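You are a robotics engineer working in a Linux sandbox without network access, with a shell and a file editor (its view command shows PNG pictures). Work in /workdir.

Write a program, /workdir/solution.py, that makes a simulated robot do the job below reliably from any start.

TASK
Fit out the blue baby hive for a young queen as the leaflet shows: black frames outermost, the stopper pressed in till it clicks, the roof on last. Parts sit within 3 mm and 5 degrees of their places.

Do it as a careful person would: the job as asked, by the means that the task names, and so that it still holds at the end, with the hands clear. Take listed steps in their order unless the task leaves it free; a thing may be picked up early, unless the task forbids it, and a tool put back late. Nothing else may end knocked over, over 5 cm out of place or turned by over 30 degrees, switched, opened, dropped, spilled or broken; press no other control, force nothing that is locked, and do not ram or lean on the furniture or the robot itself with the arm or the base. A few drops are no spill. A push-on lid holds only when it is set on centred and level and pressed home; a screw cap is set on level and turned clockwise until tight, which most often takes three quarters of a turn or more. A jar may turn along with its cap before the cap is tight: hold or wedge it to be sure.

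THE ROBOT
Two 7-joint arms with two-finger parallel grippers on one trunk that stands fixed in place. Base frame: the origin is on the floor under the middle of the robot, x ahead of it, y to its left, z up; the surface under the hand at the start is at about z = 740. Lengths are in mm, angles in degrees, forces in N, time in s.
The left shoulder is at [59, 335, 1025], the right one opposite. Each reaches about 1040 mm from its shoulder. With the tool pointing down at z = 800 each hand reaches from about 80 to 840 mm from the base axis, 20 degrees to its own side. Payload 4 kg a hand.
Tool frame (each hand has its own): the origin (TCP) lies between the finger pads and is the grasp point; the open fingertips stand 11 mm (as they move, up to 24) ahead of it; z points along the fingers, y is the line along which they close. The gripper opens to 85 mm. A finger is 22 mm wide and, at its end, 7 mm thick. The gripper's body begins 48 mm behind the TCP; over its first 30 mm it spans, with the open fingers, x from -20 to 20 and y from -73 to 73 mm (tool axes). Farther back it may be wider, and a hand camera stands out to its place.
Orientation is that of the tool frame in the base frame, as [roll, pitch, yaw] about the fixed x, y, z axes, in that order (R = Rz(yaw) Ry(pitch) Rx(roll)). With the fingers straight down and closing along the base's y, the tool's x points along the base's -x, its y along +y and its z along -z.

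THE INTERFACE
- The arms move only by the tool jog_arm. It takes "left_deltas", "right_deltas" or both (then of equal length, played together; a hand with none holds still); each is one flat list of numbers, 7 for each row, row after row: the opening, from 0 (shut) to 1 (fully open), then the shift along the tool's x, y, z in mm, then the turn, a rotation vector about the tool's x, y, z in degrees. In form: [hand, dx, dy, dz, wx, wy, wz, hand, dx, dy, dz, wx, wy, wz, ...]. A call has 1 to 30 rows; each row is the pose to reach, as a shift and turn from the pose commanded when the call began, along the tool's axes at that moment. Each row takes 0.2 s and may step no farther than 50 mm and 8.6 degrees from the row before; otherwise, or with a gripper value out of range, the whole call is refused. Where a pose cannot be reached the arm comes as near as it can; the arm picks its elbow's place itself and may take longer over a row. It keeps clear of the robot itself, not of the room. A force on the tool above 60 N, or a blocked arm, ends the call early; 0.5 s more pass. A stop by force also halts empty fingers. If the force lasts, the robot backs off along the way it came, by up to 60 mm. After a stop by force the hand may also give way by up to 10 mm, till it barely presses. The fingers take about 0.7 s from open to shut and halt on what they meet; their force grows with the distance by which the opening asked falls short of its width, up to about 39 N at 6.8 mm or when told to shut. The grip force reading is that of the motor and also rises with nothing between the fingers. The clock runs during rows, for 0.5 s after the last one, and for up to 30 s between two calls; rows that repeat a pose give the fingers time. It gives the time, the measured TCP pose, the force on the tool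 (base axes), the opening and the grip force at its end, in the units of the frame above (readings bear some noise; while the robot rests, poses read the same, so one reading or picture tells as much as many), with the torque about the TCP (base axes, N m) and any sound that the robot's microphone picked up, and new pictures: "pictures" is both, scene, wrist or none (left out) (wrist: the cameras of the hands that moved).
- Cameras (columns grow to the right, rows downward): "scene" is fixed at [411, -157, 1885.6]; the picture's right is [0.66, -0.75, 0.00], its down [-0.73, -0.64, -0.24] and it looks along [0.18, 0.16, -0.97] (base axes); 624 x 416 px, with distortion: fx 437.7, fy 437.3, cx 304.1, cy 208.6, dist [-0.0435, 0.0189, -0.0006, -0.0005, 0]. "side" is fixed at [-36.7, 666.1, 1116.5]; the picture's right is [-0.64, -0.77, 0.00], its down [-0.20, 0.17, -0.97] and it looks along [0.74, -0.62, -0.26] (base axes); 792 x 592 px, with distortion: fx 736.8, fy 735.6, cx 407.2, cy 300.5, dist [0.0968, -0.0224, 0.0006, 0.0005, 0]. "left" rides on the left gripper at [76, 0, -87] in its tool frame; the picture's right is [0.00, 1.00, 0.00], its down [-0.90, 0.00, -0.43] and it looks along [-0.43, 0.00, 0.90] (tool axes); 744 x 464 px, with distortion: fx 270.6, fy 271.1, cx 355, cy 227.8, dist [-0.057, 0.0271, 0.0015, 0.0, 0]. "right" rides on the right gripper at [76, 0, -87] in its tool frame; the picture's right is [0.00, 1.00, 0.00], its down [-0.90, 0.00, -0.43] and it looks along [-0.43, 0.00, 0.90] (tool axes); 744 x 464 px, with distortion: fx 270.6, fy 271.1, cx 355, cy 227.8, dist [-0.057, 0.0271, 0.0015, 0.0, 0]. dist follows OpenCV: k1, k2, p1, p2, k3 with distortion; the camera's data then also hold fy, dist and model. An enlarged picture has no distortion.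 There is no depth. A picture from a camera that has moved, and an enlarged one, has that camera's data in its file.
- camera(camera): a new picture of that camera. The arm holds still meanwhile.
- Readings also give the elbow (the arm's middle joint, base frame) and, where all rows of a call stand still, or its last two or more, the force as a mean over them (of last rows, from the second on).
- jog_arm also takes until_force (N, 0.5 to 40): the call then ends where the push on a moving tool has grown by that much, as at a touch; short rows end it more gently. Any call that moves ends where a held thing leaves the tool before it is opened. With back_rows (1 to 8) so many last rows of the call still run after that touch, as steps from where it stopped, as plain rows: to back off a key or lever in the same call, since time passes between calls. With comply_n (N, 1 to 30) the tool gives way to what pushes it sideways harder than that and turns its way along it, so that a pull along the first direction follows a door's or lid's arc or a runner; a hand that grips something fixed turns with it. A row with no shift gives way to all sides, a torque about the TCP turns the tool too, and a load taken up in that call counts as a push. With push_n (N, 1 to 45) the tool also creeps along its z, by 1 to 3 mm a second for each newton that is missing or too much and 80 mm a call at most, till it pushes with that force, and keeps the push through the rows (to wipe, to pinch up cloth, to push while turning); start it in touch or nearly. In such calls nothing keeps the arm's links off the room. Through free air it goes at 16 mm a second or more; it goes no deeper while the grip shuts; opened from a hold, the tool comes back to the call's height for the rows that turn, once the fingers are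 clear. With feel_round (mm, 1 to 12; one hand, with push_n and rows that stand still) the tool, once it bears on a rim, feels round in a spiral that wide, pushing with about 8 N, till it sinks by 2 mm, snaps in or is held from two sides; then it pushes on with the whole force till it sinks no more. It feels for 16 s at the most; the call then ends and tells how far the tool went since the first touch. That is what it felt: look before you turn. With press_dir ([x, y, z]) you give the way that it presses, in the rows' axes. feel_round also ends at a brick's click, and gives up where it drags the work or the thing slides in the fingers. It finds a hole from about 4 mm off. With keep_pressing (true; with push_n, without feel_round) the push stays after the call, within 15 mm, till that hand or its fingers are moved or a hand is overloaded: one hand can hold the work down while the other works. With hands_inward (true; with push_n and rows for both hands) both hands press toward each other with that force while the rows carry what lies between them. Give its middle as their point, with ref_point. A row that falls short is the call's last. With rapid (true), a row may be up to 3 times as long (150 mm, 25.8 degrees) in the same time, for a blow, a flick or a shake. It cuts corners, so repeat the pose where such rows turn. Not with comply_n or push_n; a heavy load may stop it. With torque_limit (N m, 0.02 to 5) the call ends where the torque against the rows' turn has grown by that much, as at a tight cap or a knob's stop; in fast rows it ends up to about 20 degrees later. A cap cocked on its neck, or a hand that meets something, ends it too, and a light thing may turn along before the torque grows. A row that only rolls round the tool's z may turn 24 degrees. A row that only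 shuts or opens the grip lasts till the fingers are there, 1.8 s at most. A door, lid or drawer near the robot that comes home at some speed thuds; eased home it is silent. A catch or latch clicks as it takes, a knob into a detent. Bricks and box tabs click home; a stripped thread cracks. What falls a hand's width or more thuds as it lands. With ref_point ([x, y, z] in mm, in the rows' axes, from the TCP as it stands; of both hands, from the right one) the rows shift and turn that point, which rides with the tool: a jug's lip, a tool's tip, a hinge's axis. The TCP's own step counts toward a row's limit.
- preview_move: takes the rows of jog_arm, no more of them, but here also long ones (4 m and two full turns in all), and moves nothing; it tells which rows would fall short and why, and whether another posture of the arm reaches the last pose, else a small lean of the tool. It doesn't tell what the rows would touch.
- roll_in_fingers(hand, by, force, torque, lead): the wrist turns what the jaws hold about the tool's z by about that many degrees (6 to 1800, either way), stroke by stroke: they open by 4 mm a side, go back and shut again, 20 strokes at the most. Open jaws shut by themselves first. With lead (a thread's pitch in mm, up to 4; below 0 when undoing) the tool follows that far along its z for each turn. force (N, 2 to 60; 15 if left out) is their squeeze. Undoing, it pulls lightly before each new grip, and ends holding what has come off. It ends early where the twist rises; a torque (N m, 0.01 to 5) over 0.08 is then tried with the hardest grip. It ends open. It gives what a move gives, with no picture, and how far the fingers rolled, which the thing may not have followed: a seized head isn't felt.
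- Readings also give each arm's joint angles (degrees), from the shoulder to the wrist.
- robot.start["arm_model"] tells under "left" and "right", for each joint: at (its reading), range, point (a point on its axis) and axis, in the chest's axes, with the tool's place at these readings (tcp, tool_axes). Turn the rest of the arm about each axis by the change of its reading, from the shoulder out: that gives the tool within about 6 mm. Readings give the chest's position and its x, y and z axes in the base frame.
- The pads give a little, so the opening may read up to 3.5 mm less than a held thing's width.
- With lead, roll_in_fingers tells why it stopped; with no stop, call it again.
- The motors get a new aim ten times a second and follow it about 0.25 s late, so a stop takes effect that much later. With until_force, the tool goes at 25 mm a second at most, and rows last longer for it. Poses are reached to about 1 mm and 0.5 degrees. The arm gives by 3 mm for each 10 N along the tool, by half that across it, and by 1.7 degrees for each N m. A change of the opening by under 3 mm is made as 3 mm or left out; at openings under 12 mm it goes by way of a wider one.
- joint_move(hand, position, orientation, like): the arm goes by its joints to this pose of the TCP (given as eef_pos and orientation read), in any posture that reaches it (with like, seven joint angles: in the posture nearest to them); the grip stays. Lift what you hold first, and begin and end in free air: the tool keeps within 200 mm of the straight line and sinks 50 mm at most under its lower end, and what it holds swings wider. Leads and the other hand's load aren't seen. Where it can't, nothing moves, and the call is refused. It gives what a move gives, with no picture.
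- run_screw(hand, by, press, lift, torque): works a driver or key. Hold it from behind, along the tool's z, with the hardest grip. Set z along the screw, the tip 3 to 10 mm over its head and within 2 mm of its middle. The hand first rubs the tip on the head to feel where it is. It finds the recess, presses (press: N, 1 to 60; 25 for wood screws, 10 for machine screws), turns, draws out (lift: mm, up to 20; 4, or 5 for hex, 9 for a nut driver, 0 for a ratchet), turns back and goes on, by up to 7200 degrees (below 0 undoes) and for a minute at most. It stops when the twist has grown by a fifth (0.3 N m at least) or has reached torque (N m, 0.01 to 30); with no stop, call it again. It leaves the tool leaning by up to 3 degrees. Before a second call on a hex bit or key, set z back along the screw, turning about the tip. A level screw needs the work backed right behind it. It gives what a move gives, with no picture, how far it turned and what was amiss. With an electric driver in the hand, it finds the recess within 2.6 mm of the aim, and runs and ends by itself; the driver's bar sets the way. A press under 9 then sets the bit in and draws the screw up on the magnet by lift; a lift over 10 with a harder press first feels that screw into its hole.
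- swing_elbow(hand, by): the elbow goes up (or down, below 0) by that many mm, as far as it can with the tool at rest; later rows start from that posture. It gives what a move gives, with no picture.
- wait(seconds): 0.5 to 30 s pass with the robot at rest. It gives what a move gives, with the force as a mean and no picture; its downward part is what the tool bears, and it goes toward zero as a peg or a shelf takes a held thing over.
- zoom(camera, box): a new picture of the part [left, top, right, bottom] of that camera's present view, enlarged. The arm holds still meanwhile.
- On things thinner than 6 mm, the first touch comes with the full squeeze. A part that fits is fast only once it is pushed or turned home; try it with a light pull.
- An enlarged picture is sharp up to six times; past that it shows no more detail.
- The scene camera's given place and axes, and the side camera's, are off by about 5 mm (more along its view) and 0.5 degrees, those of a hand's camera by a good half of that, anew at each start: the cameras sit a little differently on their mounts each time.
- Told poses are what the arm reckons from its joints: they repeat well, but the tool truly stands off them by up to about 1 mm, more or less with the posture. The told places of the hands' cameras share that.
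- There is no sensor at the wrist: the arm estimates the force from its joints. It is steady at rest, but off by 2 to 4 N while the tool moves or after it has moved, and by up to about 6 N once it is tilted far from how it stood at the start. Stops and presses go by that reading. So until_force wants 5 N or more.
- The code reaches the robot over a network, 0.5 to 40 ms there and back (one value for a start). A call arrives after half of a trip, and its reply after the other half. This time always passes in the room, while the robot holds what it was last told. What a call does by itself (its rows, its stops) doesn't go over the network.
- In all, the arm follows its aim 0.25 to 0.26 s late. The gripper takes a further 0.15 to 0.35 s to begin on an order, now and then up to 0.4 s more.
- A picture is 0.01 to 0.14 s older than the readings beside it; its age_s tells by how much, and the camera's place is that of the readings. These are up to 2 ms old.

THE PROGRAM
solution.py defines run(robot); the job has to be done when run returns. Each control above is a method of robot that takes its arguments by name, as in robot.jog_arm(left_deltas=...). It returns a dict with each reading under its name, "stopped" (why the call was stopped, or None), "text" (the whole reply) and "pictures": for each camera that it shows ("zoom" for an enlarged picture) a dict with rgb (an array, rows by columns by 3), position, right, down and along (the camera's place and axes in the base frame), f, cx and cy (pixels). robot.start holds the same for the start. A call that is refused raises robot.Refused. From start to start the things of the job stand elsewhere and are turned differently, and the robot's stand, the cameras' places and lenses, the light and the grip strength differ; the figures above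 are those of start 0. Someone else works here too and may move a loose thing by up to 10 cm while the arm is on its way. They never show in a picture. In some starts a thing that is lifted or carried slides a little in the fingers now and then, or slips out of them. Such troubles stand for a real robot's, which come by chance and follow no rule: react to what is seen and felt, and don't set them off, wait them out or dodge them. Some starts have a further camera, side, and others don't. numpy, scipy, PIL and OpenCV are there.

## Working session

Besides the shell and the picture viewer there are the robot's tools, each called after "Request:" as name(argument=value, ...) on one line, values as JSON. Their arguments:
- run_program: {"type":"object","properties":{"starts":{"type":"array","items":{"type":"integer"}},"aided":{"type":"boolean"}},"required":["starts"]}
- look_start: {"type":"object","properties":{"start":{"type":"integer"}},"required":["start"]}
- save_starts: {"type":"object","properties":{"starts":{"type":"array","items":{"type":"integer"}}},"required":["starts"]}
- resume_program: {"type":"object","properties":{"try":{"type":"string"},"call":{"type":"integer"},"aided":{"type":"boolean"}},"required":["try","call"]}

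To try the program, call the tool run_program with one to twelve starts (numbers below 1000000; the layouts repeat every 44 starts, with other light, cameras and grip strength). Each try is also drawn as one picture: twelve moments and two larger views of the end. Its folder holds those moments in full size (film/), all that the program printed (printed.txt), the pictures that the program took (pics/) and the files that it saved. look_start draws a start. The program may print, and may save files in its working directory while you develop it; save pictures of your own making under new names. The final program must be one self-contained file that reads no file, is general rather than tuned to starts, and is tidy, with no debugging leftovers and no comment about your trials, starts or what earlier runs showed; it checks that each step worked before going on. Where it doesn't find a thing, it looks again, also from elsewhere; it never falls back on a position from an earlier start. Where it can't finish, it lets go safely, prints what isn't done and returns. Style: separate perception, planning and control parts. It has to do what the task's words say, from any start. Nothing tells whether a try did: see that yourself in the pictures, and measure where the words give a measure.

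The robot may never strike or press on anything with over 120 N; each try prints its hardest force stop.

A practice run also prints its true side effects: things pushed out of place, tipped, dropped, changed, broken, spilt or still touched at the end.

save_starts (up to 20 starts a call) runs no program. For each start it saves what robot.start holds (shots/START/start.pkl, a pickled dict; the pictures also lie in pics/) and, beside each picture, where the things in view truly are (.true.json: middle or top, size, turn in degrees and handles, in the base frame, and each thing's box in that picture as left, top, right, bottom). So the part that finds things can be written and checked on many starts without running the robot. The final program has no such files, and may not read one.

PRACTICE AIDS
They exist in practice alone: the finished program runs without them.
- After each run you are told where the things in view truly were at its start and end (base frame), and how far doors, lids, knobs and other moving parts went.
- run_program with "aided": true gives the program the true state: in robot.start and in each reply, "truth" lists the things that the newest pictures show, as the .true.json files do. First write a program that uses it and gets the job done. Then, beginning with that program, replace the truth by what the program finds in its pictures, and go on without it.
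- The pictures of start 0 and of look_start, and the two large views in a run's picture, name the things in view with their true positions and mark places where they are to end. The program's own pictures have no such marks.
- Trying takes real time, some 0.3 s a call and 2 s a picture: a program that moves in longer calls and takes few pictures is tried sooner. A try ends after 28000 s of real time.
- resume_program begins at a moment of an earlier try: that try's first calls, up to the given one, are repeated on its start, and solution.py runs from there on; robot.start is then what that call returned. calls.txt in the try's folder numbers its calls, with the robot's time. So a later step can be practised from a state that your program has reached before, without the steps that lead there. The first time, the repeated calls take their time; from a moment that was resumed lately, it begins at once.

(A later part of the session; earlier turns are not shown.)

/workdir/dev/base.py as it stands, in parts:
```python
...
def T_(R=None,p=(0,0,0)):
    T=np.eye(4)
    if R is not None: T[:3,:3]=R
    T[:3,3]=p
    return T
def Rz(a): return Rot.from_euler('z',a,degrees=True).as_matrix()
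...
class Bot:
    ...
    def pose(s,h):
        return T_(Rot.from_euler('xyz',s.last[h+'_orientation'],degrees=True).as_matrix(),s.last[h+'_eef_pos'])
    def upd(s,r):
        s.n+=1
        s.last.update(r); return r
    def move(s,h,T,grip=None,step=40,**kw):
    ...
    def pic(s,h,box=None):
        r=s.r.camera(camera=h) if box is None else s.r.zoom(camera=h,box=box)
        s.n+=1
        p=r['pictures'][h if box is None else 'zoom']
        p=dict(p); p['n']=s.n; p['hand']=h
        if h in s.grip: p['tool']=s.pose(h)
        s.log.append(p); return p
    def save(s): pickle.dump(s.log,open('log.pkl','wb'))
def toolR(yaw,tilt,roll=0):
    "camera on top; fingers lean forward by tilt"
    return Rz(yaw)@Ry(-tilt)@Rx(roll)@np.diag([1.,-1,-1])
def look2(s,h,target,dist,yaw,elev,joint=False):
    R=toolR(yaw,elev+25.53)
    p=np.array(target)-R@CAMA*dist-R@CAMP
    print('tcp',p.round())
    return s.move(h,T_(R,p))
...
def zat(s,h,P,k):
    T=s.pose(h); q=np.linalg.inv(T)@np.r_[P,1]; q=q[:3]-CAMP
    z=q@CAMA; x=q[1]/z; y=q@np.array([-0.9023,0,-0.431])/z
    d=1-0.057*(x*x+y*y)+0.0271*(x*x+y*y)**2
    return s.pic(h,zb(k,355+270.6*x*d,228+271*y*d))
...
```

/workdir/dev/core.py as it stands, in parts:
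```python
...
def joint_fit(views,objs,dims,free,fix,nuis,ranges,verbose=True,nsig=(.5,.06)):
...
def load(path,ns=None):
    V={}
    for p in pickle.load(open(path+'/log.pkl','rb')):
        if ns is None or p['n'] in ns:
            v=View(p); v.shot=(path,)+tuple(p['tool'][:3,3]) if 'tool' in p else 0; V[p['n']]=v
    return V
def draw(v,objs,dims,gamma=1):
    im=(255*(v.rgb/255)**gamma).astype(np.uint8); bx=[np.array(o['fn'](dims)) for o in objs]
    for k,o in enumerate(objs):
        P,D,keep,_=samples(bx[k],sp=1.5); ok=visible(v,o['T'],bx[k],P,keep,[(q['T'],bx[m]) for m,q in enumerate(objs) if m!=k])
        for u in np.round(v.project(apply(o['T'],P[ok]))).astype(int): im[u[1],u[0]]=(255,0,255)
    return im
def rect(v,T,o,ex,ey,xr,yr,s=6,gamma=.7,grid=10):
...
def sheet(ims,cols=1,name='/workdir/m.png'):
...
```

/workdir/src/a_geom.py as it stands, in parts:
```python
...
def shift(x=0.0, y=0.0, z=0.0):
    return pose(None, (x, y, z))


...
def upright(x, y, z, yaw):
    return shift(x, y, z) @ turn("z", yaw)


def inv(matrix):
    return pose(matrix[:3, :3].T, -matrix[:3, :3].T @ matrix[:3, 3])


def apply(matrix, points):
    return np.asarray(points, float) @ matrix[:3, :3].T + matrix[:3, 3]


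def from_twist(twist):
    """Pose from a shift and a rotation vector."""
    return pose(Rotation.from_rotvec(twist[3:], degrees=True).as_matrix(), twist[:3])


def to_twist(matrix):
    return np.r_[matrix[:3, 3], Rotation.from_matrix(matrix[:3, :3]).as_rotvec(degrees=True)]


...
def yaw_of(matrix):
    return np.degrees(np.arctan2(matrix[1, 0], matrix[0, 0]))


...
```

View /workdir/m.png

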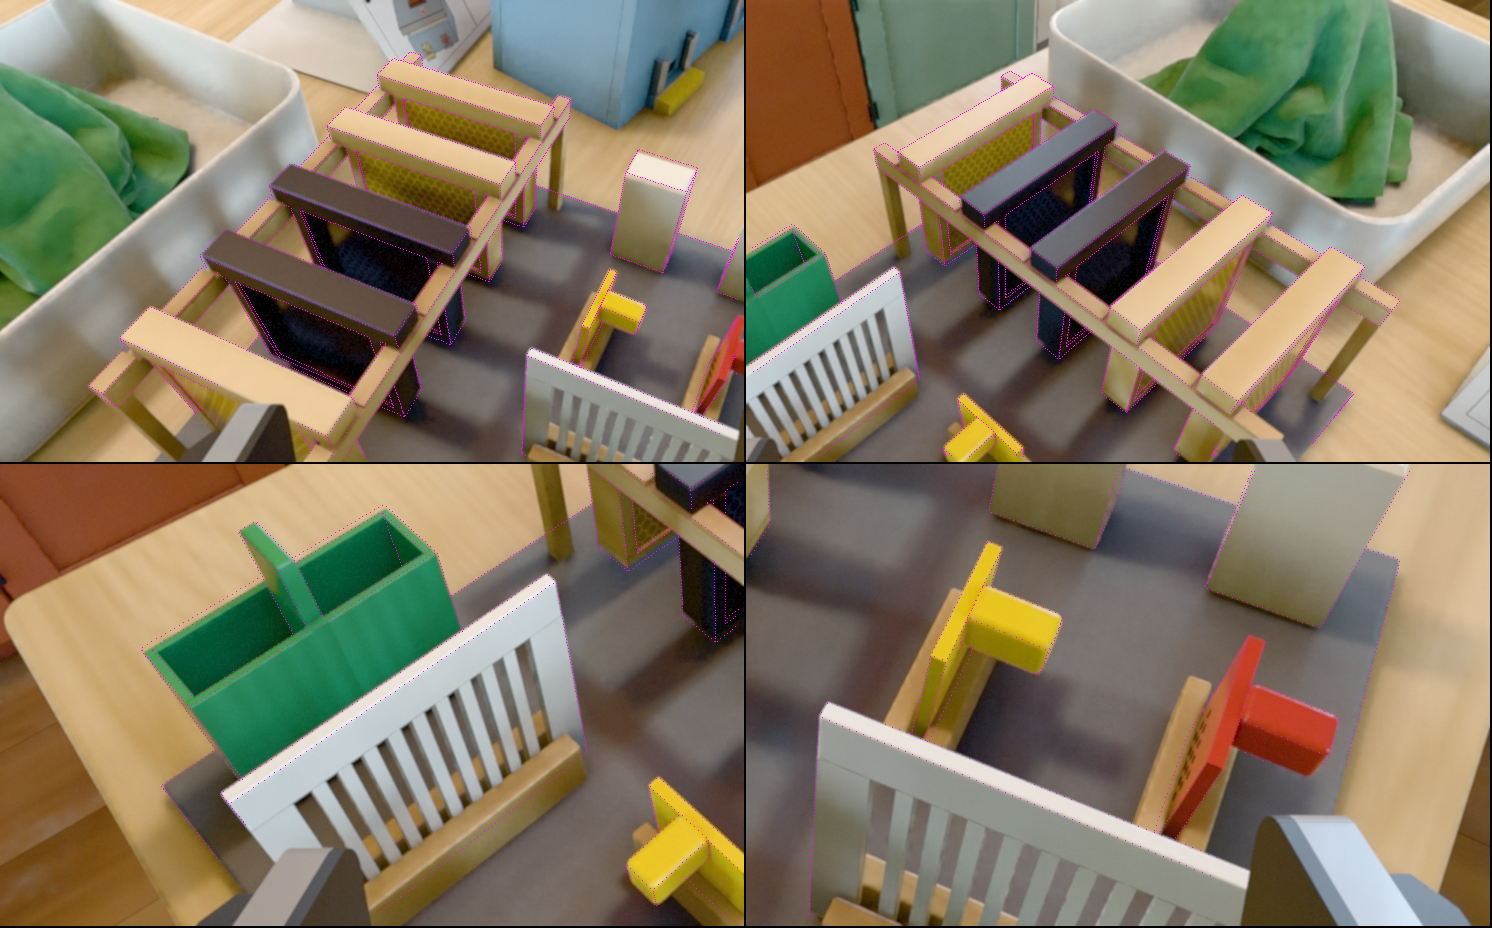

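```bash
cd /workdir/dev; cat > f4.py <<'E'
from models import *
np.set_printoptions(suppress=True,linewidth=200)
V=load('../runs/004_start0')
O,fix,nu,dims=pickle.load(open('f3.pkl','rb'))
TH,fix2,nu2,_=pickle.load(open('f2.pkl','rb'))
vs=[V[n] for n in V if n>=11 and n not in(50,51,52)]
O[6]['T']=upright(586,415.7,746.5,-86); dims.update(d_h=70.,d_t=2.5,d_tt=2.5,d_tw=12.5,d_y=44.,d_H=96.,d_x=15.)
dims.update(c_t=6.,o_z=40.,r_x=135.,r_y=72.,h_l=50.,h_w=9.)
S=[9,9,9,.001,.001,3]
for i in (6,7,8,11): O[i]['sig']=S
O+=[dict(fn=hive,T=TH,sig=S),dict(fn=cover,T=upright(591,-344,748,-85),sig=S),dict(fn=roof,T=upright(751,-354,748,-85),sig=S)]
fix['right']=fix2['right']
joint_fit(vs,O,dims,[],fix,nu,[4,3,2,2])
fr=[k for k in dims if k[:2] in('f_','e_','d_','o_','s_','b_','c_','r_','h_')]
joint_fit(vs,O,dims,fr,fix,nu,[3,2,2,1.5,1,1,1])
for o in O: print(o['fn'].__name__,to_twist(inv(O[11]['T'])@o['T']).round(2),o['T'][:3,3].round(1),yaw_of(o['T']).round(2))
pickle.dump((O,fix,nu,dims),open('f4.pkl','wb'))
v=V[52]; v.T=v.told@from_twist(fix['right'])
sheet([draw(V[n],O,dims,.6) for n in(85,47)]+[rect(V[40],O[13]['T'],(0,0,6),(1,0,0),(0,1,0),(60,175),(-30,30)),rect(v,O[13]['T'],(0,1,0),(1,0,0),(0,0,1),(80,180),(-10,30),s=7)],2)
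E
time python3 f4.py; cat > lay.py <<'E'
from core import *
import json,glob
np.set_printoptions(suppress=True,linewidth=200)
for s in range(20):
    th={}
    for f in glob.glob(f'../shots/{s}/pics/*.true.json'):
        for t in json.load(open(f))['things']: th[(t['name'],tuple(t['centre']))]=t
    th=list(th.values()); g=lambda n:[t for t in th if t['name']==n]
    e=g('feeder')[0]; b=(g('comb board') or [None])[0]
    T=inv(upright(*e['centre'],e['yaw']))
    f=lambda n,T:sorted(tuple(int(round(x)) for x in apply(T,t['centre'])[:2])+(int(t['yaw']-(-yaw_of(T))),) for t in g(n))
    r=g('hive roof')[0]; T2=inv(upright(*r['centre'],r['yaw']))
    st=pickle.load(open(f'../shots/{s}/start.pkl','rb'))
    print(s,e['centre'],e['yaw'],*[f(n,T) for n in('queen excluder','fondant block','entrance slide','vent slide','foundation frame')],f('inner cover',T2),f('feed hole stopper',T2),st['left_eef_pos'],st['left_orientation'][2],st['right_eef_pos'],st['chest position'][2],len(st['pictures']),st['pictures']['left']['f'],st['pictures']['left']['rgb'].shape[:2])
E
python3 lay.py
```

```text
median mm 0.3 {'left': array([ 0.28,  1.73, -3.42, -0.02,  0.24, -0.07]), 'right': array([ 1.78, -1.59, -1.55, -0.12,  0.11, -0.2 ])} {}
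median mm 0.25 {'left': array([ 0.11,  1.86, -3.74,  0.04,  0.25, -0.04]), 'right': array([ 1.91, -1.62, -1.68, -0.12,  0.09, -0.23])} {'f_bar': 10.78, 'f_t': 8.97, 'f_w': 42.35, 'f_i': 36.39, 'f_b': 78.49, 'f_c': 7.47, 'e_t': 2.09, 'd_x': 14.69, 'd_y': 43.89, 'd_h': 67.3, 'd_t': 3.02, 'd_tw': 11.19, 'd_tt': 3.03, 'd_H': 93.17, 'o_x': 10.56, 'o_y': 17.6, 'o_h': 68.57, 's_w': 20.05, 's_t': 2.05, 's_h': 51.44, 's_tw': 5.89, 's_tl': 23.83, 's_z0': 40.32, 's_z1': 52.27, 'b_l': 129.62, 'b_y': 77.86, 'b_o': 54.13, 'b_i': 45.97, 'b_z0': 82.98, 'b_z1': 95.66, 'c_t': 5.56, 'o_z': 39.96, 'r_x': 135.54, 'r_y': 72.52, 'h_l': 48.92, 'h_w': 8.16}
frame [-99.71  77.64 104.68  -0.11   0.11   0.08] [744.5 415.3 842.6] -85.55
frame [-50.15  77.86 104.46  -0.29  -0.22   0.17] [748.5 365.9 842.3] -85.45
frame [ -0.13  77.78 104.42  -0.43  -0.18   0.1 ] [752.2 316.1 842.3] -85.52
frame [ 49.93  77.75 104.55  -0.14  -0.06   0.04] [756.  266.1 842.4] -85.58
frame [ 99.9   77.85 104.4   -0.11   0.16  -0.06] [759.9 216.3 842.2] -85.69
excl [-45.14 -79.91   9.44   0.09   1.76  -0.04] [591.6 349.  747.3] -85.66
feeder [-111.71  -80.08   12.15    0.     -0.04    0.04] [586.3 415.3 750.1] -85.59
fond [110.07 -40.04  12.23   0.06   0.02  -0.13] [643.2 197.3 750. ] -85.75
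fond [ 110.09 -110.06   12.36    0.03    0.09    0.09] [573.3 191.9 750.1] -85.54
slide [ 27.92 -34.51  10.41   3.02   0.23   0.05] [642.4 279.6 748.2] -85.57
slide [  28.23 -104.06   10.34    3.51   -0.15    0.01] [573.1 274.  748.2] -85.62
board [0. 0. 0. 0. 0. 0.] [674.7 310.1 737.8] -85.63
hive [364.56  50.16   1.54   0.    -0.04 -13.81] [752.5 -49.6 739.1] -99.44
cover [ 644.87 -132.55   10.23    0.     -0.04    0.99] [ 591.7 -343.   747.7] -84.64
roof [666.93  25.38   9.68  -0.    -0.04   1.05] [ 750.8 -353.   747.1] -84.57
0 [586.0, 415.0, 796.0] -86.0 [(69, 1, 0)] [(222, 42, 0), (223, -29, 0)] [(140, 34, 0)] [(141, -36, 0)] [(61, 159, 0), (111, 159, 0)] [(-24, -159, 0)] [(127, -158, 0)] [485.2, 245.5, 1031.9] -180.0 [501.1, -210.4, 1030.9] 1025.1 4 270.6 (464, 744)
1 [582.0, 407.0, 796.0] -89.0 [(69, 1, 0)] [(222, 41, 0), (223, -29, 0)] [(141, 35, 0)] [(140, -35, 0)] [(62, 158, 0), (112, 159, 0)] [(-26, -159, 0)] [(125, -160, 0)] [484.8, 246.8, 1027.0] -179.9 [447.1, -104.8, 1052.0] 1024.7 4 270.6 (464, 744)
2 [594.0, 396.0, 796.0] -89.0 [(68, -1, 0)] [(221, -32, 0), (222, 38, 0)] [(140, 32, 0)] [(139, -38, 0)] [(63, 157, 0), (113, 157, 0)] [(-26, -158, 0)] [(125, -159, 0)] [383.9, 674.3, 1043.1] 180.0 [499.9, -213.0, 1029.1] 1024.9 4 270.6 (464, 744)
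3 [600.0, 396.0, 796.0] -89.0 [(69, 0, 0)] [(223, -29, 0), (223, 41, 0)] [(141, 34, 0)] [(140, -36, 0)] [(62, 158, 0), (112, 158, 0)] [(-24, -158, 0)] [(126, -157, 0)] [469.3, 275.2, 1072.2] 180.0 [421.0, -184.8, 1125.4] 1025.0 4 270.6 (464, 744)
4 [597.0, 393.0, 796.0] -88.0 [(68, 0, 0)] [(221, -32, 0), (221, 38, 0)] [(140, 32, 0)] [(140, -38, 0)] [(63, 158, 0), (113, 157, 0)] [(-26, -158, 0)] [(126, -158, 0)] [378.8, 679.9, 1040.5] 179.9 [439.4, -135.0, 1073.1] 1025.0 4 270.6 (464, 744)
5 [589.0, 397.0, 796.0] -85.0 [(68, 0, 0)] [(222, -30, 0), (222, 40, 0)] [(140, 33, 0)] [(140, -36, 0)] [(62, 158, 0), (112, 158, 0)] [(-27, -158, 0)] [(125, -159, 0)] [467.7, 277.5, 1020.9] 180.0 [492.9, -228.8, 1029.0] 1024.7 4 270.6 (464, 744)
6 [601.0, 407.0, 796.0] -87.0 [(68, -1, 0)] [(222, -32, 0), (222, 38, 0)] [(140, 32, 0)] [(139, -37, 0)] [(62, 157, 0), (112, 157, 0)] [(-25, -158, 0)] [(126, -158, 0)] [477.5, 259.0, 1043.5] 180.0 [434.7, -149.7, 1082.5] 1024.9 4 270.6 (464, 744)
7 [591.0, 419.0, 796.0] -91.0 [(68, 0, 0)] [(221, 41, 0), (223, -29, 0)] [(139, 33, 0)] [(140, -37, 0)] [(61, 158, 0), (111, 158, 0)] [(-24, -157, 0)] [(127, -157, 0)] [392.7, 239.9, 1124.8] -180.0 [521.5, -152.3, 1037.9] 1024.8 4 270.6 (464, 744)
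8 [611.0, 409.0, 796.0] -94.0 [(68, 1, 0)] [(222, -28, 0), (222, 42, 0)] [(140, 35, 0)] [(140, -35, 0)] [(61, 159, 0), (111, 159, 0)] [(-24, -158, 0)] [(127, -158, 0)] [389.6, 244.0, 1114.5] -180.0 [435.0, -148.0, 1046.4] 1024.8 4 270.6 (464, 744)
9 [612.0, 398.0, 796.0] -92.0 [(68, -1, 0)] [(221, -31, 0), (222, 39, 0)] [(140, 32, 0)] [(139, -38, 0)] [(63, 157, 0), (113, 157, 0)] [(-25, -158, 0)] [(126, -159, 0)] [398.8, 228.7, 1099.9] 179.9 [419.6, -187.8, 1093.5] 1025.0 4 270.6 (464, 744)
10 [591.0, 411.0, 796.0] -90.0 [(68, 0, 0)] [(222, -29, 0), (222, 41, 0)] [(140, 33, 0)] [(140, -37, 0)] [(61, 158, 0), (111, 158, 0)] [(-25, -158, 0)] [(126, -158, 0)] [375.9, 681.7, 1040.4] 179.9 [519.4, -158.9, 1027.1] 1024.9 4 270.6 (464, 744)
11 [592.0, 401.0, 796.0] -87.0 [(68, -1, 0)] [(222, -31, 0), (222, 38, 0)] [(140, 33, 0)] [(139, -37, 0)] [(62, 158, 0), (112, 157, 0)] [(-26, -158, 0)] [(125, -159, 0)] [295.6, 586.5, 1117.4] 180.0 [442.0, -127.6, 1088.6] 1024.7 4 270.6 (464, 744)
12 [586.0, 404.0, 796.0] -88.0 [(69, 0, 0)] [(222, -31, 0), (223, 39, 0)] [(140, 33, 0)] [(140, -37, 0)] [(63, 158, 0), (113, 158, 0)] [(-26, -158, 0)] [(125, -159, 0)] [499.1, 214.3, 1024.5] -179.9 [496.5, -221.2, 1056.9] 1025.0 4 270.6 (464, 744)
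13 [599.0, 404.0, 796.0] -90.0 [(68, 0, 0)] [(222, -31, 0), (222, 39, 0)] [(140, 33, 0)] [(140, -37, 0)] [(62, 158, 0), (112, 158, 0)] [(-24, -158, 0)] [(127, -157, 0)] [292.1, 590.7, 1077.1] 179.9 [448.2, -100.5, 1097.4] 1024.6 4 270.6 (464, 744)
14 [586.0, 419.0, 796.0] -89.0 [(69, 0, 0)] [(223, -30, 0), (223, 40, 0)] [(141, 34, 0)] [(140, -36, 0)] [(62, 158, 0), (112, 158, 0)] [(-26, -158, 0)] [(126, -159, 0)] [285.3, 596.1, 1092.3] -180.0 [530.5, -117.2, 1024.7] 1024.6 4 270.6 (464, 744)
15 [588.0, 401.0, 796.0] -91.0 [(68, 0, 0)] [(221, 39, 0), (222, -31, 0)] [(139, 32, 0)] [(140, -38, 0)] [(62, 158, 0), (112, 158, 0)] [(-24, -159, 0)] [(127, -157, 0)] [482.5, 250.6, 1075.8] -180.0 [498.1, -217.4, 1046.0] 1024.8 4 270.6 (464, 744)
16 [585.0, 403.0, 796.0] -89.0 [(69, 0, 0)] [(222, -31, 0), (223, 39, 0)] [(141, 33, 0)] [(140, -37, 0)] [(63, 158, 0), (113, 157, 0)] [(-26, -157, 0)] [(125, -158, 0)] [483.9, 248.4, 1051.6] 180.0 [500.7, -211.6, 1045.9] 1024.9 4 270.6 (464, 744)
17 [605.0, 397.0, 796.0] -90.0 [(69, 0, 0)] [(222, -30, 0), (222, 40, 0)] [(140, 33, 0)] [(140, -37, 0)] [(63, 158, 0), (113, 158, 0)] [(-24, -158, 0)] [(126, -158, 0)] [379.5, 679.5, 1018.8] 180.0 [438.5, -138.7, 1122.3] 1024.7 4 270.6 (464, 744)
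18 [592.0, 413.0, 796.0] -86.0 [(69, 0, 0)] [(222, 41, 0), (223, -29, 0)] [(141, 34, 0)] [(141, -36, 0)] [(62, 158, 0), (111, 159, 0)] [(-25, -158, 0)] [(126, -158, 0)] [459.6, 289.5, 1118.3] -180.0 [436.3, -147.3, 1109.0] 1024.8 4 270.6 (464, 744)
19 [618.0, 406.0, 796.0] -94.0 [(68, 0, 0)] [(222, -32, 0), (222, 38, 0)] [(140, 32, 0)] [(140, -38, 0)] [(63, 158, 0), (113, 157, 0)] [(-25, -159, 0)] [(126, -157, 0)] [494.8, 298.2, 1057.8] -180.0 [446.0, -112.7, 1119.3] 1024.8 4 270.6 (464, 744)
real	0m36.057s
user	1m5.799s
sys	0m1.177s
```

View /workdir/m.png

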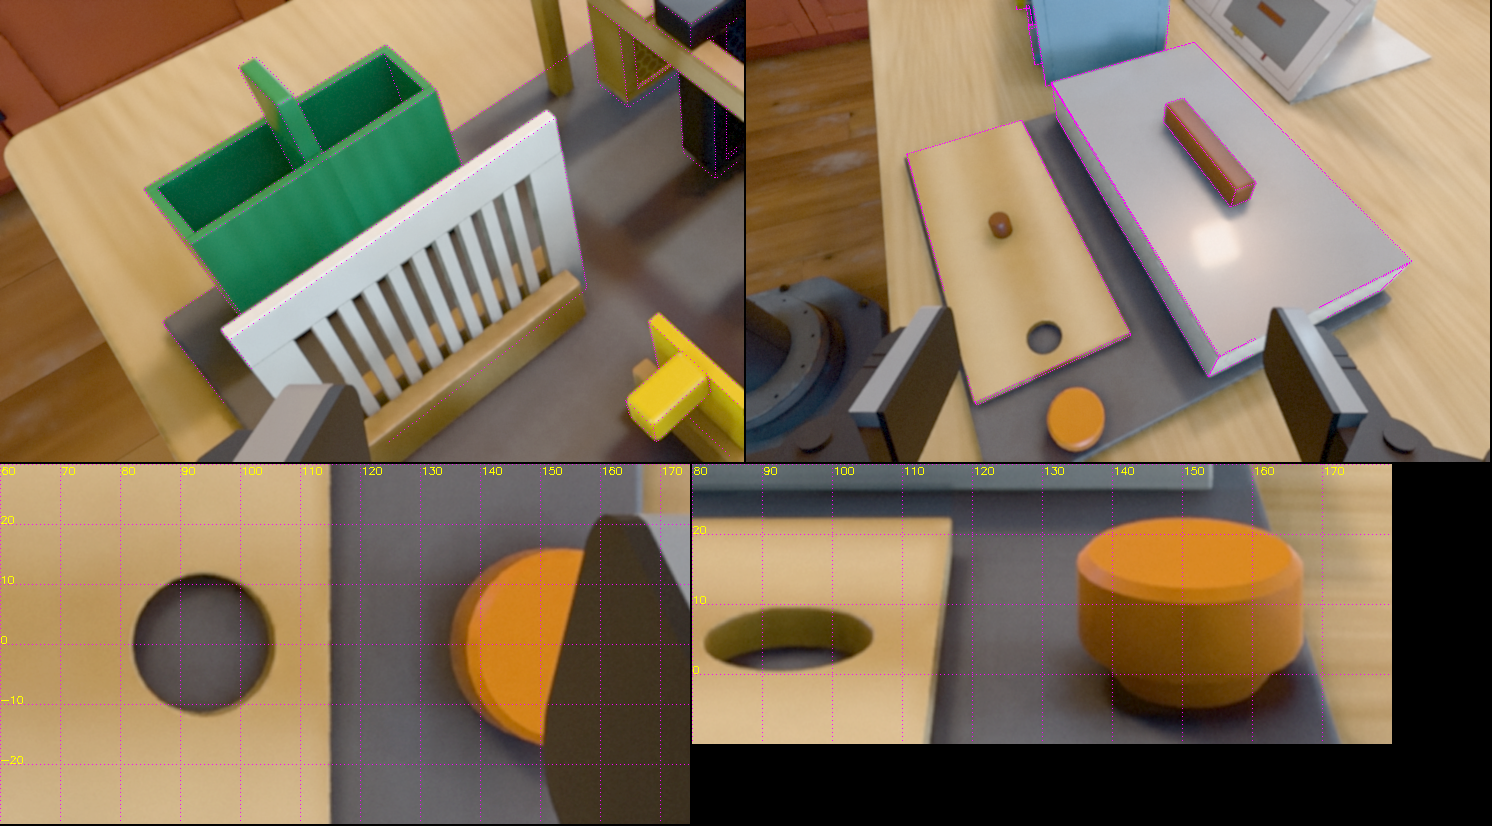

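```bash
cd /workdir/dev; cat > reach.py <<'E'
from core import *
import json,glob
np.set_printoptions(suppress=True,linewidth=200)
def layout(s):
    th={}
    for f in glob.glob(f'/workdir/shots/{s}/pics/*.true.json'):
        for t in json.load(open(f))['things']: th[t['name']]=t
    h=th['baby hive']; r=th['hive roof']; e=th['feeder']
    return upright(*h['centre'][:2],740,h['yaw'])@shift(0,11,0),upright(*r['centre'][:2],748,r['yaw']),upright(*e['centre'][:2],740,e['yaw'])@shift(112,80,0)
SL=np.array([59,335,1025.]);SR=np.array([59,-335,1025.])
def wd(T,p,th,ph,S):
    th,ph=np.radians([th,ph]); d=np.array([np.sin(th),-np.cos(th)*np.sin(ph),np.cos(th)*np.cos(ph)])
    return np.linalg.norm(apply(T,np.array(p)+309.5*d)-S)
if __name__=='__main__':
  for s in range(20):
    H,R,Bd=layout(s); out=[]
    for ph in(0,5,10,15):
        c=[(max(wd(R,(0,0,52),th,0,SR),wd(H,(0,0,170),th,ph,SR)),th) for th in range(-60,61,5)]
        out.append((int(min(c)[0]),min(c)[1]))
    L=min((int(wd(H,(0,0,170),th,0,SL)),th) for th in range(-60,61,5))
    print(s,H[:2,3].round(),round(yaw_of(H)),'roof R',out,'L',L,'| feeder L',[int(wd(H,(100,0,215),0,ph,SL)) for ph in(30,35,40,45,50)],'excl',[int(wd(H,(74,0,210),0,ph,SL)) for ph in(35,40,45)],'cover R',[int(wd(H,(0,0,140),0,ph,SR)) for ph in(20,30,40)])
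E
python3 reach.py
```

```text
0 [752. -51.] -99 roof R [(721, 25), (711, 15), (704, 10), (700, 5)] L (745, -60) | feeder L [725, 702, 681, 661, 642] excl [688, 666, 645] cover R [676, 633, 595]
1 [690.  -6.] -96 roof R [(713, 10), (712, 5), (712, 0), (712, 0)] L (664, -60) | feeder L [661, 639, 618, 599, 580] excl [623, 601, 582] cover R [642, 601, 564]
2 [692. -49.] -99 roof R [(715, 10), (715, 10), (715, 10), (715, 10)] L (686, -60) | feeder L [681, 660, 639, 619, 601] excl [644, 622, 602] cover R [626, 584, 547]
3 [740. -24.] -102 roof R [(727, 15), (723, 10), (722, 5), (721, 0)] L (743, -60) | feeder L [691, 668, 646, 624, 605] excl [655, 632, 611] cover R [682, 642, 607]
4 [721. -10.] -86 roof R [(721, 25), (711, 15), (704, 5), (701, -5)] L (649, -60) | feeder L [715, 696, 678, 661, 645] excl [676, 658, 640] cover R [656, 609, 565]
5 [747. -42.] -81 roof R [(733, 45), (717, 35), (704, 15), (697, 0)] L (656, -60) | feeder L [769, 752, 736, 721, 707] excl [731, 714, 699] cover R [661, 611, 564]
6 [778.  -4.] -90 roof R [(729, 55), (718, 45), (710, 35), (703, 20)] L (723, -60) | feeder L [741, 720, 700, 681, 664] excl [704, 683, 664] cover R [711, 665, 623]
7 [731. -15.] -66 roof R [(768, 10), (742, 5), (716, 5), (709, 0)] L (574, -60) | feeder L [787, 774, 762, 752, 742] excl [750, 738, 727] cover R [655, 602, 553]
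8 [729.  -7.] -82 roof R [(716, 45), (703, 35), (694, 20), (692, 10)] L (638, -60) | feeder L [731, 713, 696, 680, 665] excl [693, 675, 659] cover R [662, 612, 567]
9 [745. -28.] -107 roof R [(701, 25), (697, 20), (695, 15), (693, 10)] L (771, -55) | feeder L [684, 660, 636, 614, 594] excl [649, 625, 603] cover R [690, 654, 622]
10 [726. -37.] -101 roof R [(707, 20), (704, 10), (701, 5), (701, 0)] L (727, -60) | feeder L [692, 669, 647, 627, 607] excl [655, 633, 612] cover R [662, 622, 586]
11 [768. -35.] -91 roof R [(737, 30), (726, 25), (715, 15), (709, 5)] L (722, -60) | feeder L [750, 729, 710, 691, 674] excl [712, 692, 673] cover R [689, 643, 600]
12 [697. -29.] -78 roof R [(704, 30), (691, 20), (682, 0), (682, -5)] L (592, -60) | feeder L [734, 719, 704, 690, 677] excl [696, 681, 667] cover R [622, 571, 524]
13 [680. -17.] -61 roof R [(723, -10), (699, -10), (699, -10), (699, -10)] L (506, -60) | feeder L [767, 757, 748, 740, 732] excl [731, 722, 714] cover R [609, 556, 507]
14 [763.   5.] -80 roof R [(755, 60), (739, 50), (720, 40), (702, 25)] L (661, -60) | feeder L [755, 737, 719, 703, 689] excl [716, 699, 682] cover R [695, 645, 599]
15 [762. -27.] -75 roof R [(772, 45), (751, 35), (727, 25), (703, 20)] L (642, -60) | feeder L [789, 773, 758, 745, 732] excl [751, 736, 722] cover R [678, 626, 578]
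16 [775. -22.] -89 roof R [(738, 40), (726, 35), (712, 25), (702, 15)] L (717, -60) | feeder L [753, 732, 713, 695, 678] excl [715, 695, 676] cover R [700, 653, 609]
17 [746. -27.] -102 roof R [(722, 20), (717, 15), (714, 10), (711, 5)] L (750, -60) | feeder L [697, 674, 652, 631, 611] excl [661, 638, 617] cover R [685, 645, 610]
18 [727.  -8.] -90 roof R [(710, 30), (702, 20), (698, 10), (696, 5)] L (673, -60) | feeder L [706, 685, 666, 648, 631] excl [668, 648, 629] cover R [666, 620, 579]
19 [729. -33.] -73 roof R [(746, 40), (724, 30), (700, 15), (691, -10)] L (602, -60) | feeder L [775, 760, 747, 734, 723] excl [737, 723, 710] cover R [646, 594, 545]
```

Request:
look_start(start=6)

```text
t: 0.0
left_eef_pos: [477.5, 259.0, 1043.5]
left_orientation: [180.0, 0.0, 180.0]
left_ft_force: [0.0, 0.0, 0.0]
left_torque: [0.0, 0.0, 0.0]
left_gripper_width: 85.2
left_gripper_force: 0.0
left_joint angles: [-20.0, 21.4, -42.4, 86.5, 14.6, 77.8, 156.5]
left_elbow: [197.8, 387.9, 1417.9]
right_eef_pos: [434.7, -149.7, 1082.5]
right_orientation: [-180.0, 0.0, -180.0]
right_ft_force: [0.0, 0.0, 0.0]
right_torque: [0.0, 0.0, 0.0]
right_gripper_width: 85.2
right_gripper_force: 0.0
right_joint angles: [-3.1, 18.6, -40.5, 82.0, 12.1, 83.7, 142.8]
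right_elbow: [190.1, -343.9, 1425.0]
chest position: [-0.1, 0.2, 1024.9]
chest axes: [[1.0, 0.0, 0.0], [0.0, 1.0, 0.0], [0.0, 0.0, 1.0]]
pictures: runs/005_start6/pics/000_scene.png, runs/005_start6/pics/000_right.png, runs/005_start6/pics/000_left.png, runs/005_start6/pics/000_side.png
```

View /workdir/runs/005_start6/pics/000_side.png

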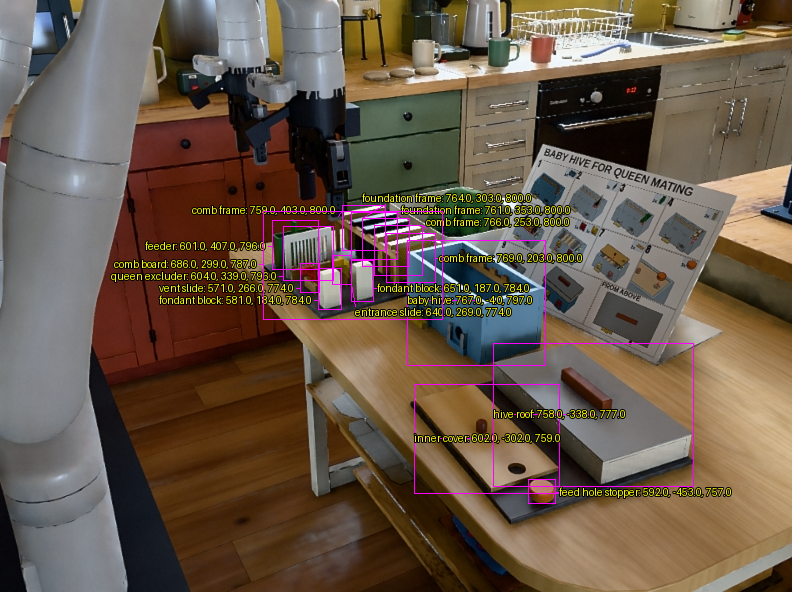

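```bash
cd /workdir/dev; cat > kin.py <<'E'
class Chain:
    def __init__(s,m,chest):
        s.at=np.array(m['at']); s.rng=np.array(m['range']); s.pt=np.array(m['point'])+chest; s.ax=np.array(m['axis']); s.ax/=np.linalg.norm(s.ax,axis=1)[:,None]
        u,_,v=np.linalg.svd(np.array(m['tool_axes']).T); s.T0=np.eye(4); s.T0[:3,:3]=u@v; s.T0[:3,3]=np.array(m['tcp'])+chest
    def fk(s,q):
        from scipy.spatial.transform import Rotation as Ro
        Rs=Ro.from_rotvec(s.ax*(q-s.at)[:,None],degrees=True).as_matrix(); T=np.eye(4); P=[];A=[]
        for R,p,a in zip(Rs,s.pt,s.ax):
            P.append(T[:3,:3]@p+T[:3,3]); A.append(T[:3,:3]@a); M=np.eye(4); M[:3,:3]=R; M[:3,3]=p-R@p; T=T@M
        return T@s.T0,np.array(P),np.array(A)
    def ik(s,T,q0):
        from scipy.spatial.transform import Rotation as Ro
        q=np.array(q0,float); q0=q.copy()
        for i in range(80):
            F,P,A=s.fk(q); e=np.r_[(T[:3,3]-F[:3,3])/300,Ro.from_matrix(T[:3,:3]@F[:3,:3].T).as_rotvec()]
            J=np.r_[np.cross(A,F[:3,3]-P).T/300,A.T]; Ji=J.T@np.linalg.inv(J@J.T+1e-3*np.eye(6))
            dq=np.degrees(Ji@e)+(np.eye(7)-Ji@J)@(q0-q)*(.3 if i<60 else 0); dq*=min(1,15/max(abs(dq).max(),1e-9)); q=np.clip(q+dq,s.rng[:,0]+2,s.rng[:,1]-2)
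        return q,np.linalg.norm(e)*300
E
cat > k1.py <<'E'
from base import *
exec(open('kin.py').read())
np.set_printoptions(suppress=True,linewidth=200)
st=pickle.load(open('../shots/0/start.pkl','rb'))
C={h:Chain(st['arm_model'][h],np.array(st['chest position'])) for h in('left','right')}
print(C['left'].fk(np.array([53.6,42.1,82.0,104.5,-67.0,50.9,47.6]))[0].round(2))
for h,sg in(('left',1),('right',-1)):
  for q0 in([-40,45,-70,100,70,50,-80],):
    for p,y,t in(([600,300,1000],0,40),([570,270,795],0,40),([586,415,835],0,40),([750,300,840],0,40),([750,300,940],0,40),([720,-100,950],-10,40),([720,100,840],-10,40),([630,-50,790],-10,40),([590,340,765],0,25),([605,494,760],0,25)):
        q,e=C[h].ik(T_(toolR(y*sg,t),np.array(p)*[1,sg,1]),q0); print(h,p,q.round(),round(e,1),C[h].fk(q)[1][3].round())
E
python3 k1.py
```

```text
[[  0.86   0.07   0.51 629.28]
 [  0.06  -1.     0.03 306.87]
 [  0.51   0.    -0.86 976.18]
 [  0.     0.     0.     1.  ]]
left [600, 300, 1000] [-48.  35. -78. 114.  82.  43. -75.] 0.0 [ 212.  511. 1373.]
left [570, 270, 795] [ -32.   68.  -68.  130.  130.   69. -112.] 0.0 [ 385.  544. 1185.]
left [586, 415, 835] [-59.  64. -72. 126. 124.  49. -87.] 0.0 [ 245.  655. 1217.]
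left [750, 300, 840] [-29.  62. -59.  95. 108.  43. -81.] 0.0 [ 379.  515. 1229.]
left [750, 300, 940] [-30.  52. -63.  91.  88.  44. -66.] 0.0 [ 339.  504. 1288.]
left [720, -100, 950] [ 18.  61. -58.  61.  86.  62. -70.] 0.0 [ 408.  223. 1236.]
left [720, 100, 840] [ -9.  63. -59.  93. 107.  49. -87.] 0.0 [ 426.  395. 1223.]
left [630, -50, 790] [  12.   68.  -57.   92.  112.   61. -105.] 0.0 [ 442.  255. 1186.]
left [590, 340, 765] [-39.  62. -60. 115. 104.  45. -83.] 0.0 [ 342.  566. 1230.]
left [605, 494, 760] [-55.  63. -56. 106.  92.  35. -52.] 0.0 [ 264.  640. 1223.]
right [600, 300, 1000] [-47.  35. -78. 114.  82.  43. -75.] 0.0 [ 212. -511. 1373.]
right [570, 270, 795] [ -32.   68.  -68.  130.  130.   69. -112.] 0.0 [ 385. -544. 1186.]
right [586, 415, 835] [-59.  64. -72. 126. 124.  49. -87.] 0.0 [ 246. -655. 1217.]
right [750, 300, 840] [-29.  62. -59.  95. 108.  43. -81.] 0.0 [ 379. -515. 1229.]
right [750, 300, 940] [-30.  52. -63.  91.  88.  44. -66.] 0.0 [ 339. -504. 1288.]
right [720, -100, 950] [ 18.  61. -58.  61.  86.  62. -70.] 0.0 [ 408. -223. 1236.]
right [720, 100, 840] [ -9.  63. -59.  93. 107.  49. -87.] 0.0 [ 426. -395. 1223.]
right [630, -50, 790] [  12.   68.  -57.   92.  112.   61. -105.] 0.0 [ 442. -256. 1186.]
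right [590, 340, 765] [-39.  62. -60. 115. 104.  45. -83.] 0.0 [ 342. -566. 1230.]
right [605, 494, 760] [-55.  63. -56. 106.  92.  35. -52.] 0.0 [ 264. -640. 1223.]
```

```bash
cd /workdir; cat dev/base.py dev/kin.py > solution.py; cat >> solution.py <<'E'
np.set_printoptions(suppress=True,linewidth=200)
def run(robot):
    b=Bot(robot); st=robot.start
    C={h:Chain(st['arm_model'][h],np.array(st['chest position'])) for h in('left','right')}
    def jm(h,T,q0=(-45,40,-70,110,85,45,-75)):
        q,e=C[h].ik(T,q0)
        try:
            r=b.upd(robot.joint_move(hand=h,position=[float(x) for x in T[:3,3]],orientation=[float(x) for x in Rot.from_matrix(T[:3,:3]).as_euler('xyz',degrees=True)],like=[float(x) for x in q]))
            E=np.linalg.inv(T)@b.pose(h); print('jm',r['t'],q.round(),r[h+'_joint angles'],E[:3,3].round(2),Rot.from_matrix(E[:3,:3]).as_rotvec(degrees=True).round(2),r['stopped'])
        except robot.Refused as e: print('refused',e)
    jm('left',T_(toolR(0,40),[620,300,1020])); jm('right',T_(toolR(0,40),[620,-300,1020]))
    h='left'
    T=T_(toolR(-9,40),[720,0,960])
    b.move(h,T)
    r=b.upd(robot.wait(seconds=1)); print(r[h+'_eef_pos'],r[h+'_orientation'],r[h+'_ft_force'])
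    for i in range(3): b.move(h,T)
    for d in(.3,.5,1,2):
        b.move(h,T_(None,[0,d,0])@T); b.move(h,T)
    b.move(h,T_(None,[0,0,-40])@T,step=5); b.move(h,T,until_force=6)
    b.move(h,T_(None,[0,0,-40])@T,until_force=6); print(b.last['t']); b.move(h,T); print(b.last['t'])
    # fingers
    TL=T_(toolR(-90,50,0),[640,60,1000]); TL=T_(toolR(-40,40),[640,40,1000]); b.move(h,TL)
    c=TL[:3,3]-TL[:3,2]*10
    b.look2('right',c,200,50,50)
    for w in(1,.35,.21,.05):
        b.move(h,TL,grip=w); r=b.upd(robot.wait(seconds=.6)); print(r['left_gripper_width'],r['left_gripper_force'])
        p=b.zat('right',c,2.5); p['other']=b.pose(h); p['ow']=r['left_gripper_width']
    TL=T_(toolR(-40,40)@Rz(70),[640,40,1000]); b.move(h,TL)
    for w in(.05,.21,.35,1):
        b.move(h,TL,grip=w); r=b.upd(robot.wait(seconds=.6)); print(r['left_gripper_width'],r['left_gripper_force'])
        p=b.zat('right',c,2.5); p['other']=b.pose(h); p['ow']=r['left_gripper_width']
    b.move(h,T_(toolR(0,40),[620,300,1020]))
    h='right'
    jm('right',T_(toolR(0,40),[620,-300,1020]))
    b.look2(h,[975,-110,900],230,4,58); b.pic(h)
    for P in ([985,-15,945],[992,-105,945],[998,-195,945],[955,80,880],[955,-15,880],[960,-105,880],[965,-195,880]): b.zat(h,P,4)
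    jm('right',T_(toolR(0,40),[620,-300,1020]))
    # is the hive loose
    H=T_(Rz(-99.4),[752.4,-50,740]); h='left'
    G=H@T_(toolR(90,40),[-121,0,118]); b.move(h,T_(None,[0,0,60])@G,grip=.35); b.move(h,G,until_force=10); b.move(h,G,grip=0); print(b.upd(robot.wait(seconds=1))['text'])
    r=b.move(h,T_(None,[-25,0,0])@G,until_force=20); print(r['text']); b.pic(h)
    b.move(h,b.pose(h),grip=.35); b.move(h,T_(None,[0,0,90])@b.pose(h)); b.pic(h)
    b.save()
E
```

```text
(no output)
```

Request:
run_program(starts=[0])

```text
start 0: the program ran to its end; ended at 99 s after 67 calls; force stops 0; side effects: none; picture: runs/006_start0/film.png
truly, at the start (base frame, mm): baby hive middle [741.0, -49.0, 797.0], turned -99.0 degrees; queen excluder middle [592.0, 346.0, 796.0], turned -86.0 degrees; feeder middle [586.0, 415.0, 796.0], turned -86.0 degrees; fondant block middle [643.0, 196.0, 784.0], turned -86.0 degrees; entrance slide middle [630.0, 278.0, 774.0], turned -86.0 degrees; fondant block middle [573.0, 191.0, 784.0], turned -86.0 degrees; vent slide middle [560.0, 272.0, 774.0], turned -86.0 degrees; foundation frame middle [749.0, 365.0, 800.0], turned -86.0 degrees; comb frame middle [745.0, 415.0, 800.0], turned -86.0 degrees; comb frame middle [756.0, 265.0, 800.0], turned -86.0 degrees; comb frame middle [760.0, 215.0, 800.0], turned -86.0 degrees; foundation frame middle [752.0, 315.0, 800.0], turned -86.0 degrees; inner cover middle [591.0, -344.0, 759.0], turned -85.0 degrees; hive roof middle [751.0, -354.0, 777.0], turned -85.0 degrees; feed hole stopper middle [605.0, -494.0, 757.0], turned -85.0 degrees; comb board middle [675.0, 309.0, 787.0], turned -86.0 degrees
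truly, at the end (base frame, mm): baby hive middle [719.0, -48.0, 797.0], turned -98.0 degrees; queen excluder middle [592.0, 346.0, 796.0], turned -86.0 degrees; feeder middle [586.0, 415.0, 796.0], turned -86.0 degrees; fondant block middle [643.0, 196.0, 784.0], turned -86.0 degrees; entrance slide middle [630.0, 278.0, 774.0], turned -86.0 degrees; fondant block middle [573.0, 191.0, 784.0], turned -86.0 degrees; vent slide middle [560.0, 272.0, 774.0], turned -86.0 degrees; foundation frame middle [749.0, 365.0, 800.0], turned -86.0 degrees; comb frame middle [745.0, 415.0, 800.0], turned -86.0 degrees; comb frame middle [756.0, 265.0, 800.0], turned -86.0 degrees; comb frame middle [760.0, 215.0, 800.0], turned -86.0 degrees; foundation frame middle [752.0, 315.0, 800.0], turned -86.0 degrees; inner cover middle [591.0, -344.0, 759.0], turned -85.0 degrees; hive roof middle [751.0, -354.0, 777.0], turned -85.0 degrees; feed hole stopper middle [605.0, -494.0, 757.0], turned -85.0 degrees; hive leaflet middle [969.0, -61.0, 873.0], turned -86.0 degrees
17 -0.74 -0.97] [-0.19 -0.23  0.2 ] None [0.2, 2.0, 4.8] [-5.7, 72.7, -50.8, 87.9, 166.8, 65.5, -127.2]
jm 87.2 [-47.  36. -79. 108.  78.  46. -68.] [-46.2, 34.1, -76.1, 108.5, 76.5, 42.9, -67.5] [0.51 0.2  0.17] [0.14 0.1  0.08] None
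59 left err [-0.57  0.59  0.57] [ 0.3  0.  -0. ] None [-0.6, -0.6, -0.5] [-4.8, 62.9, -66.5, 75.5, 94.7, 55.9, -67.6]
60 left err [ 0.25 -0.08  0.21] [-0.3 -0.3 -0. ] None [-2.2, -2.2, -1.4] [-4.8, 67.2, -63.3, 78.0, 100.7, 52.1, -73.2]
61 left err [-0.26  0.38  0.31] [-0.26  0.3   0.08] None [-2.5, -3.8, -2.0] [-4.8, 67.1, -63.0, 78.8, 102.0, 51.7, -74.6]
t: 95.0
left_eef_pos: [772.6, 69.5, 857.6]
left_orientation: [179.8, -40.3, -9.5]
left_ft_force: [-1.9, -3.3, -1.9]
left_mean force: [-2.86, -3.55, -2.02]
left_torque: [0.4, -0.23, 0.3]
left_gripper_width: 9.9
left_gripper_force: 38.4
left_joint angles: [-4.8, 67.1, -63.0, 78.7, 101.9, 51.8, -74.5]
left_elbow: [443.1, 371.0, 1194.0]
right_eef_pos: [620.6, -300.1, 1020.1]
right_orientation: [-179.8, -40.1, -0.1]
right_ft_force: [1.0, 2.1, 3.9]
right_mean force: [0.95, 2.07, 3.87]
right_torque: [0.0, 0.65, -0.19]
right_gripper_width: 85.3
right_gripper_force: 0.0
right_joint angles: [-46.1, 34.2, -76.1, 108.5, 76.4, 42.9, -67.4]
right_elbow: [212.9, -504.0, 1376.0]
chest position: [0.1, -0.2, 1025.1]
chest axes: [[1.0, 0.0, 0.0], [0.0, 1.0, 0.0], [0.0, 0.0, 1.0]]
63 left err [ 0.83 -0.31 -0.22] [ 0.29 -0.1  -0.46] None [-0.6, -1.6, -1.6] [-5.0, 65.2, -62.6, 83.5, 102.8, 53.0, -79.5]
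t: 96.8
left_eef_pos: [747.7, 69.6, 858.7]
left_orientation: [179.9, -39.9, -8.8]
left_ft_force: [-0.6, -1.6, -1.6]
left_torque: [0.28, -0.35, 0.21]
left_gripper_width: 9.9
left_gripper_force: 39.2
left_joint angles: [-5.0, 65.2, -62.6, 83.5, 102.8, 53.0, -79.5]
left_elbow: [436.9, 372.2, 1206.0]
right_eef_pos: [620.6, -300.1, 1020.1]
right_orientation: [-179.8, -40.1, -0.1]
right_ft_force: [0.9, 2.1, 3.9]
right_torque: [0.01, 0.65, -0.19]
right_gripper_width: 85.3
right_gripper_force: 0.1
right_joint angles: [-46.2, 34.1, -76.1, 108.5, 76.4, 42.9, -67.4]
right_elbow: [212.9, -504.0, 1376.0]
left joints allow a turn about the tool's z of: [250.0, -100.0]
chest position: [0.2, -0.2, 1025.1]
chest axes: [[1.0, 0.0, -0.0001], [0.0, 1.0, 0.0], [0.0001, 0.0, 1.0]]
65 left err [-0.15 -0.12 -0.64] [-0.06 -0.    0.08] None [-1.3, -1.7, -1.6] [-5.0, 65.1, -62.6, 83.6, 102.7, 53.0, -79.6]
66 left err [-0.64  0.57  0.12] [ 0.06  0.   -0.08] None [-1.1, 0.6, -2.3] [-6.0, 58.8, -68.3, 79.1, 92.2, 57.9, -69.1]
```

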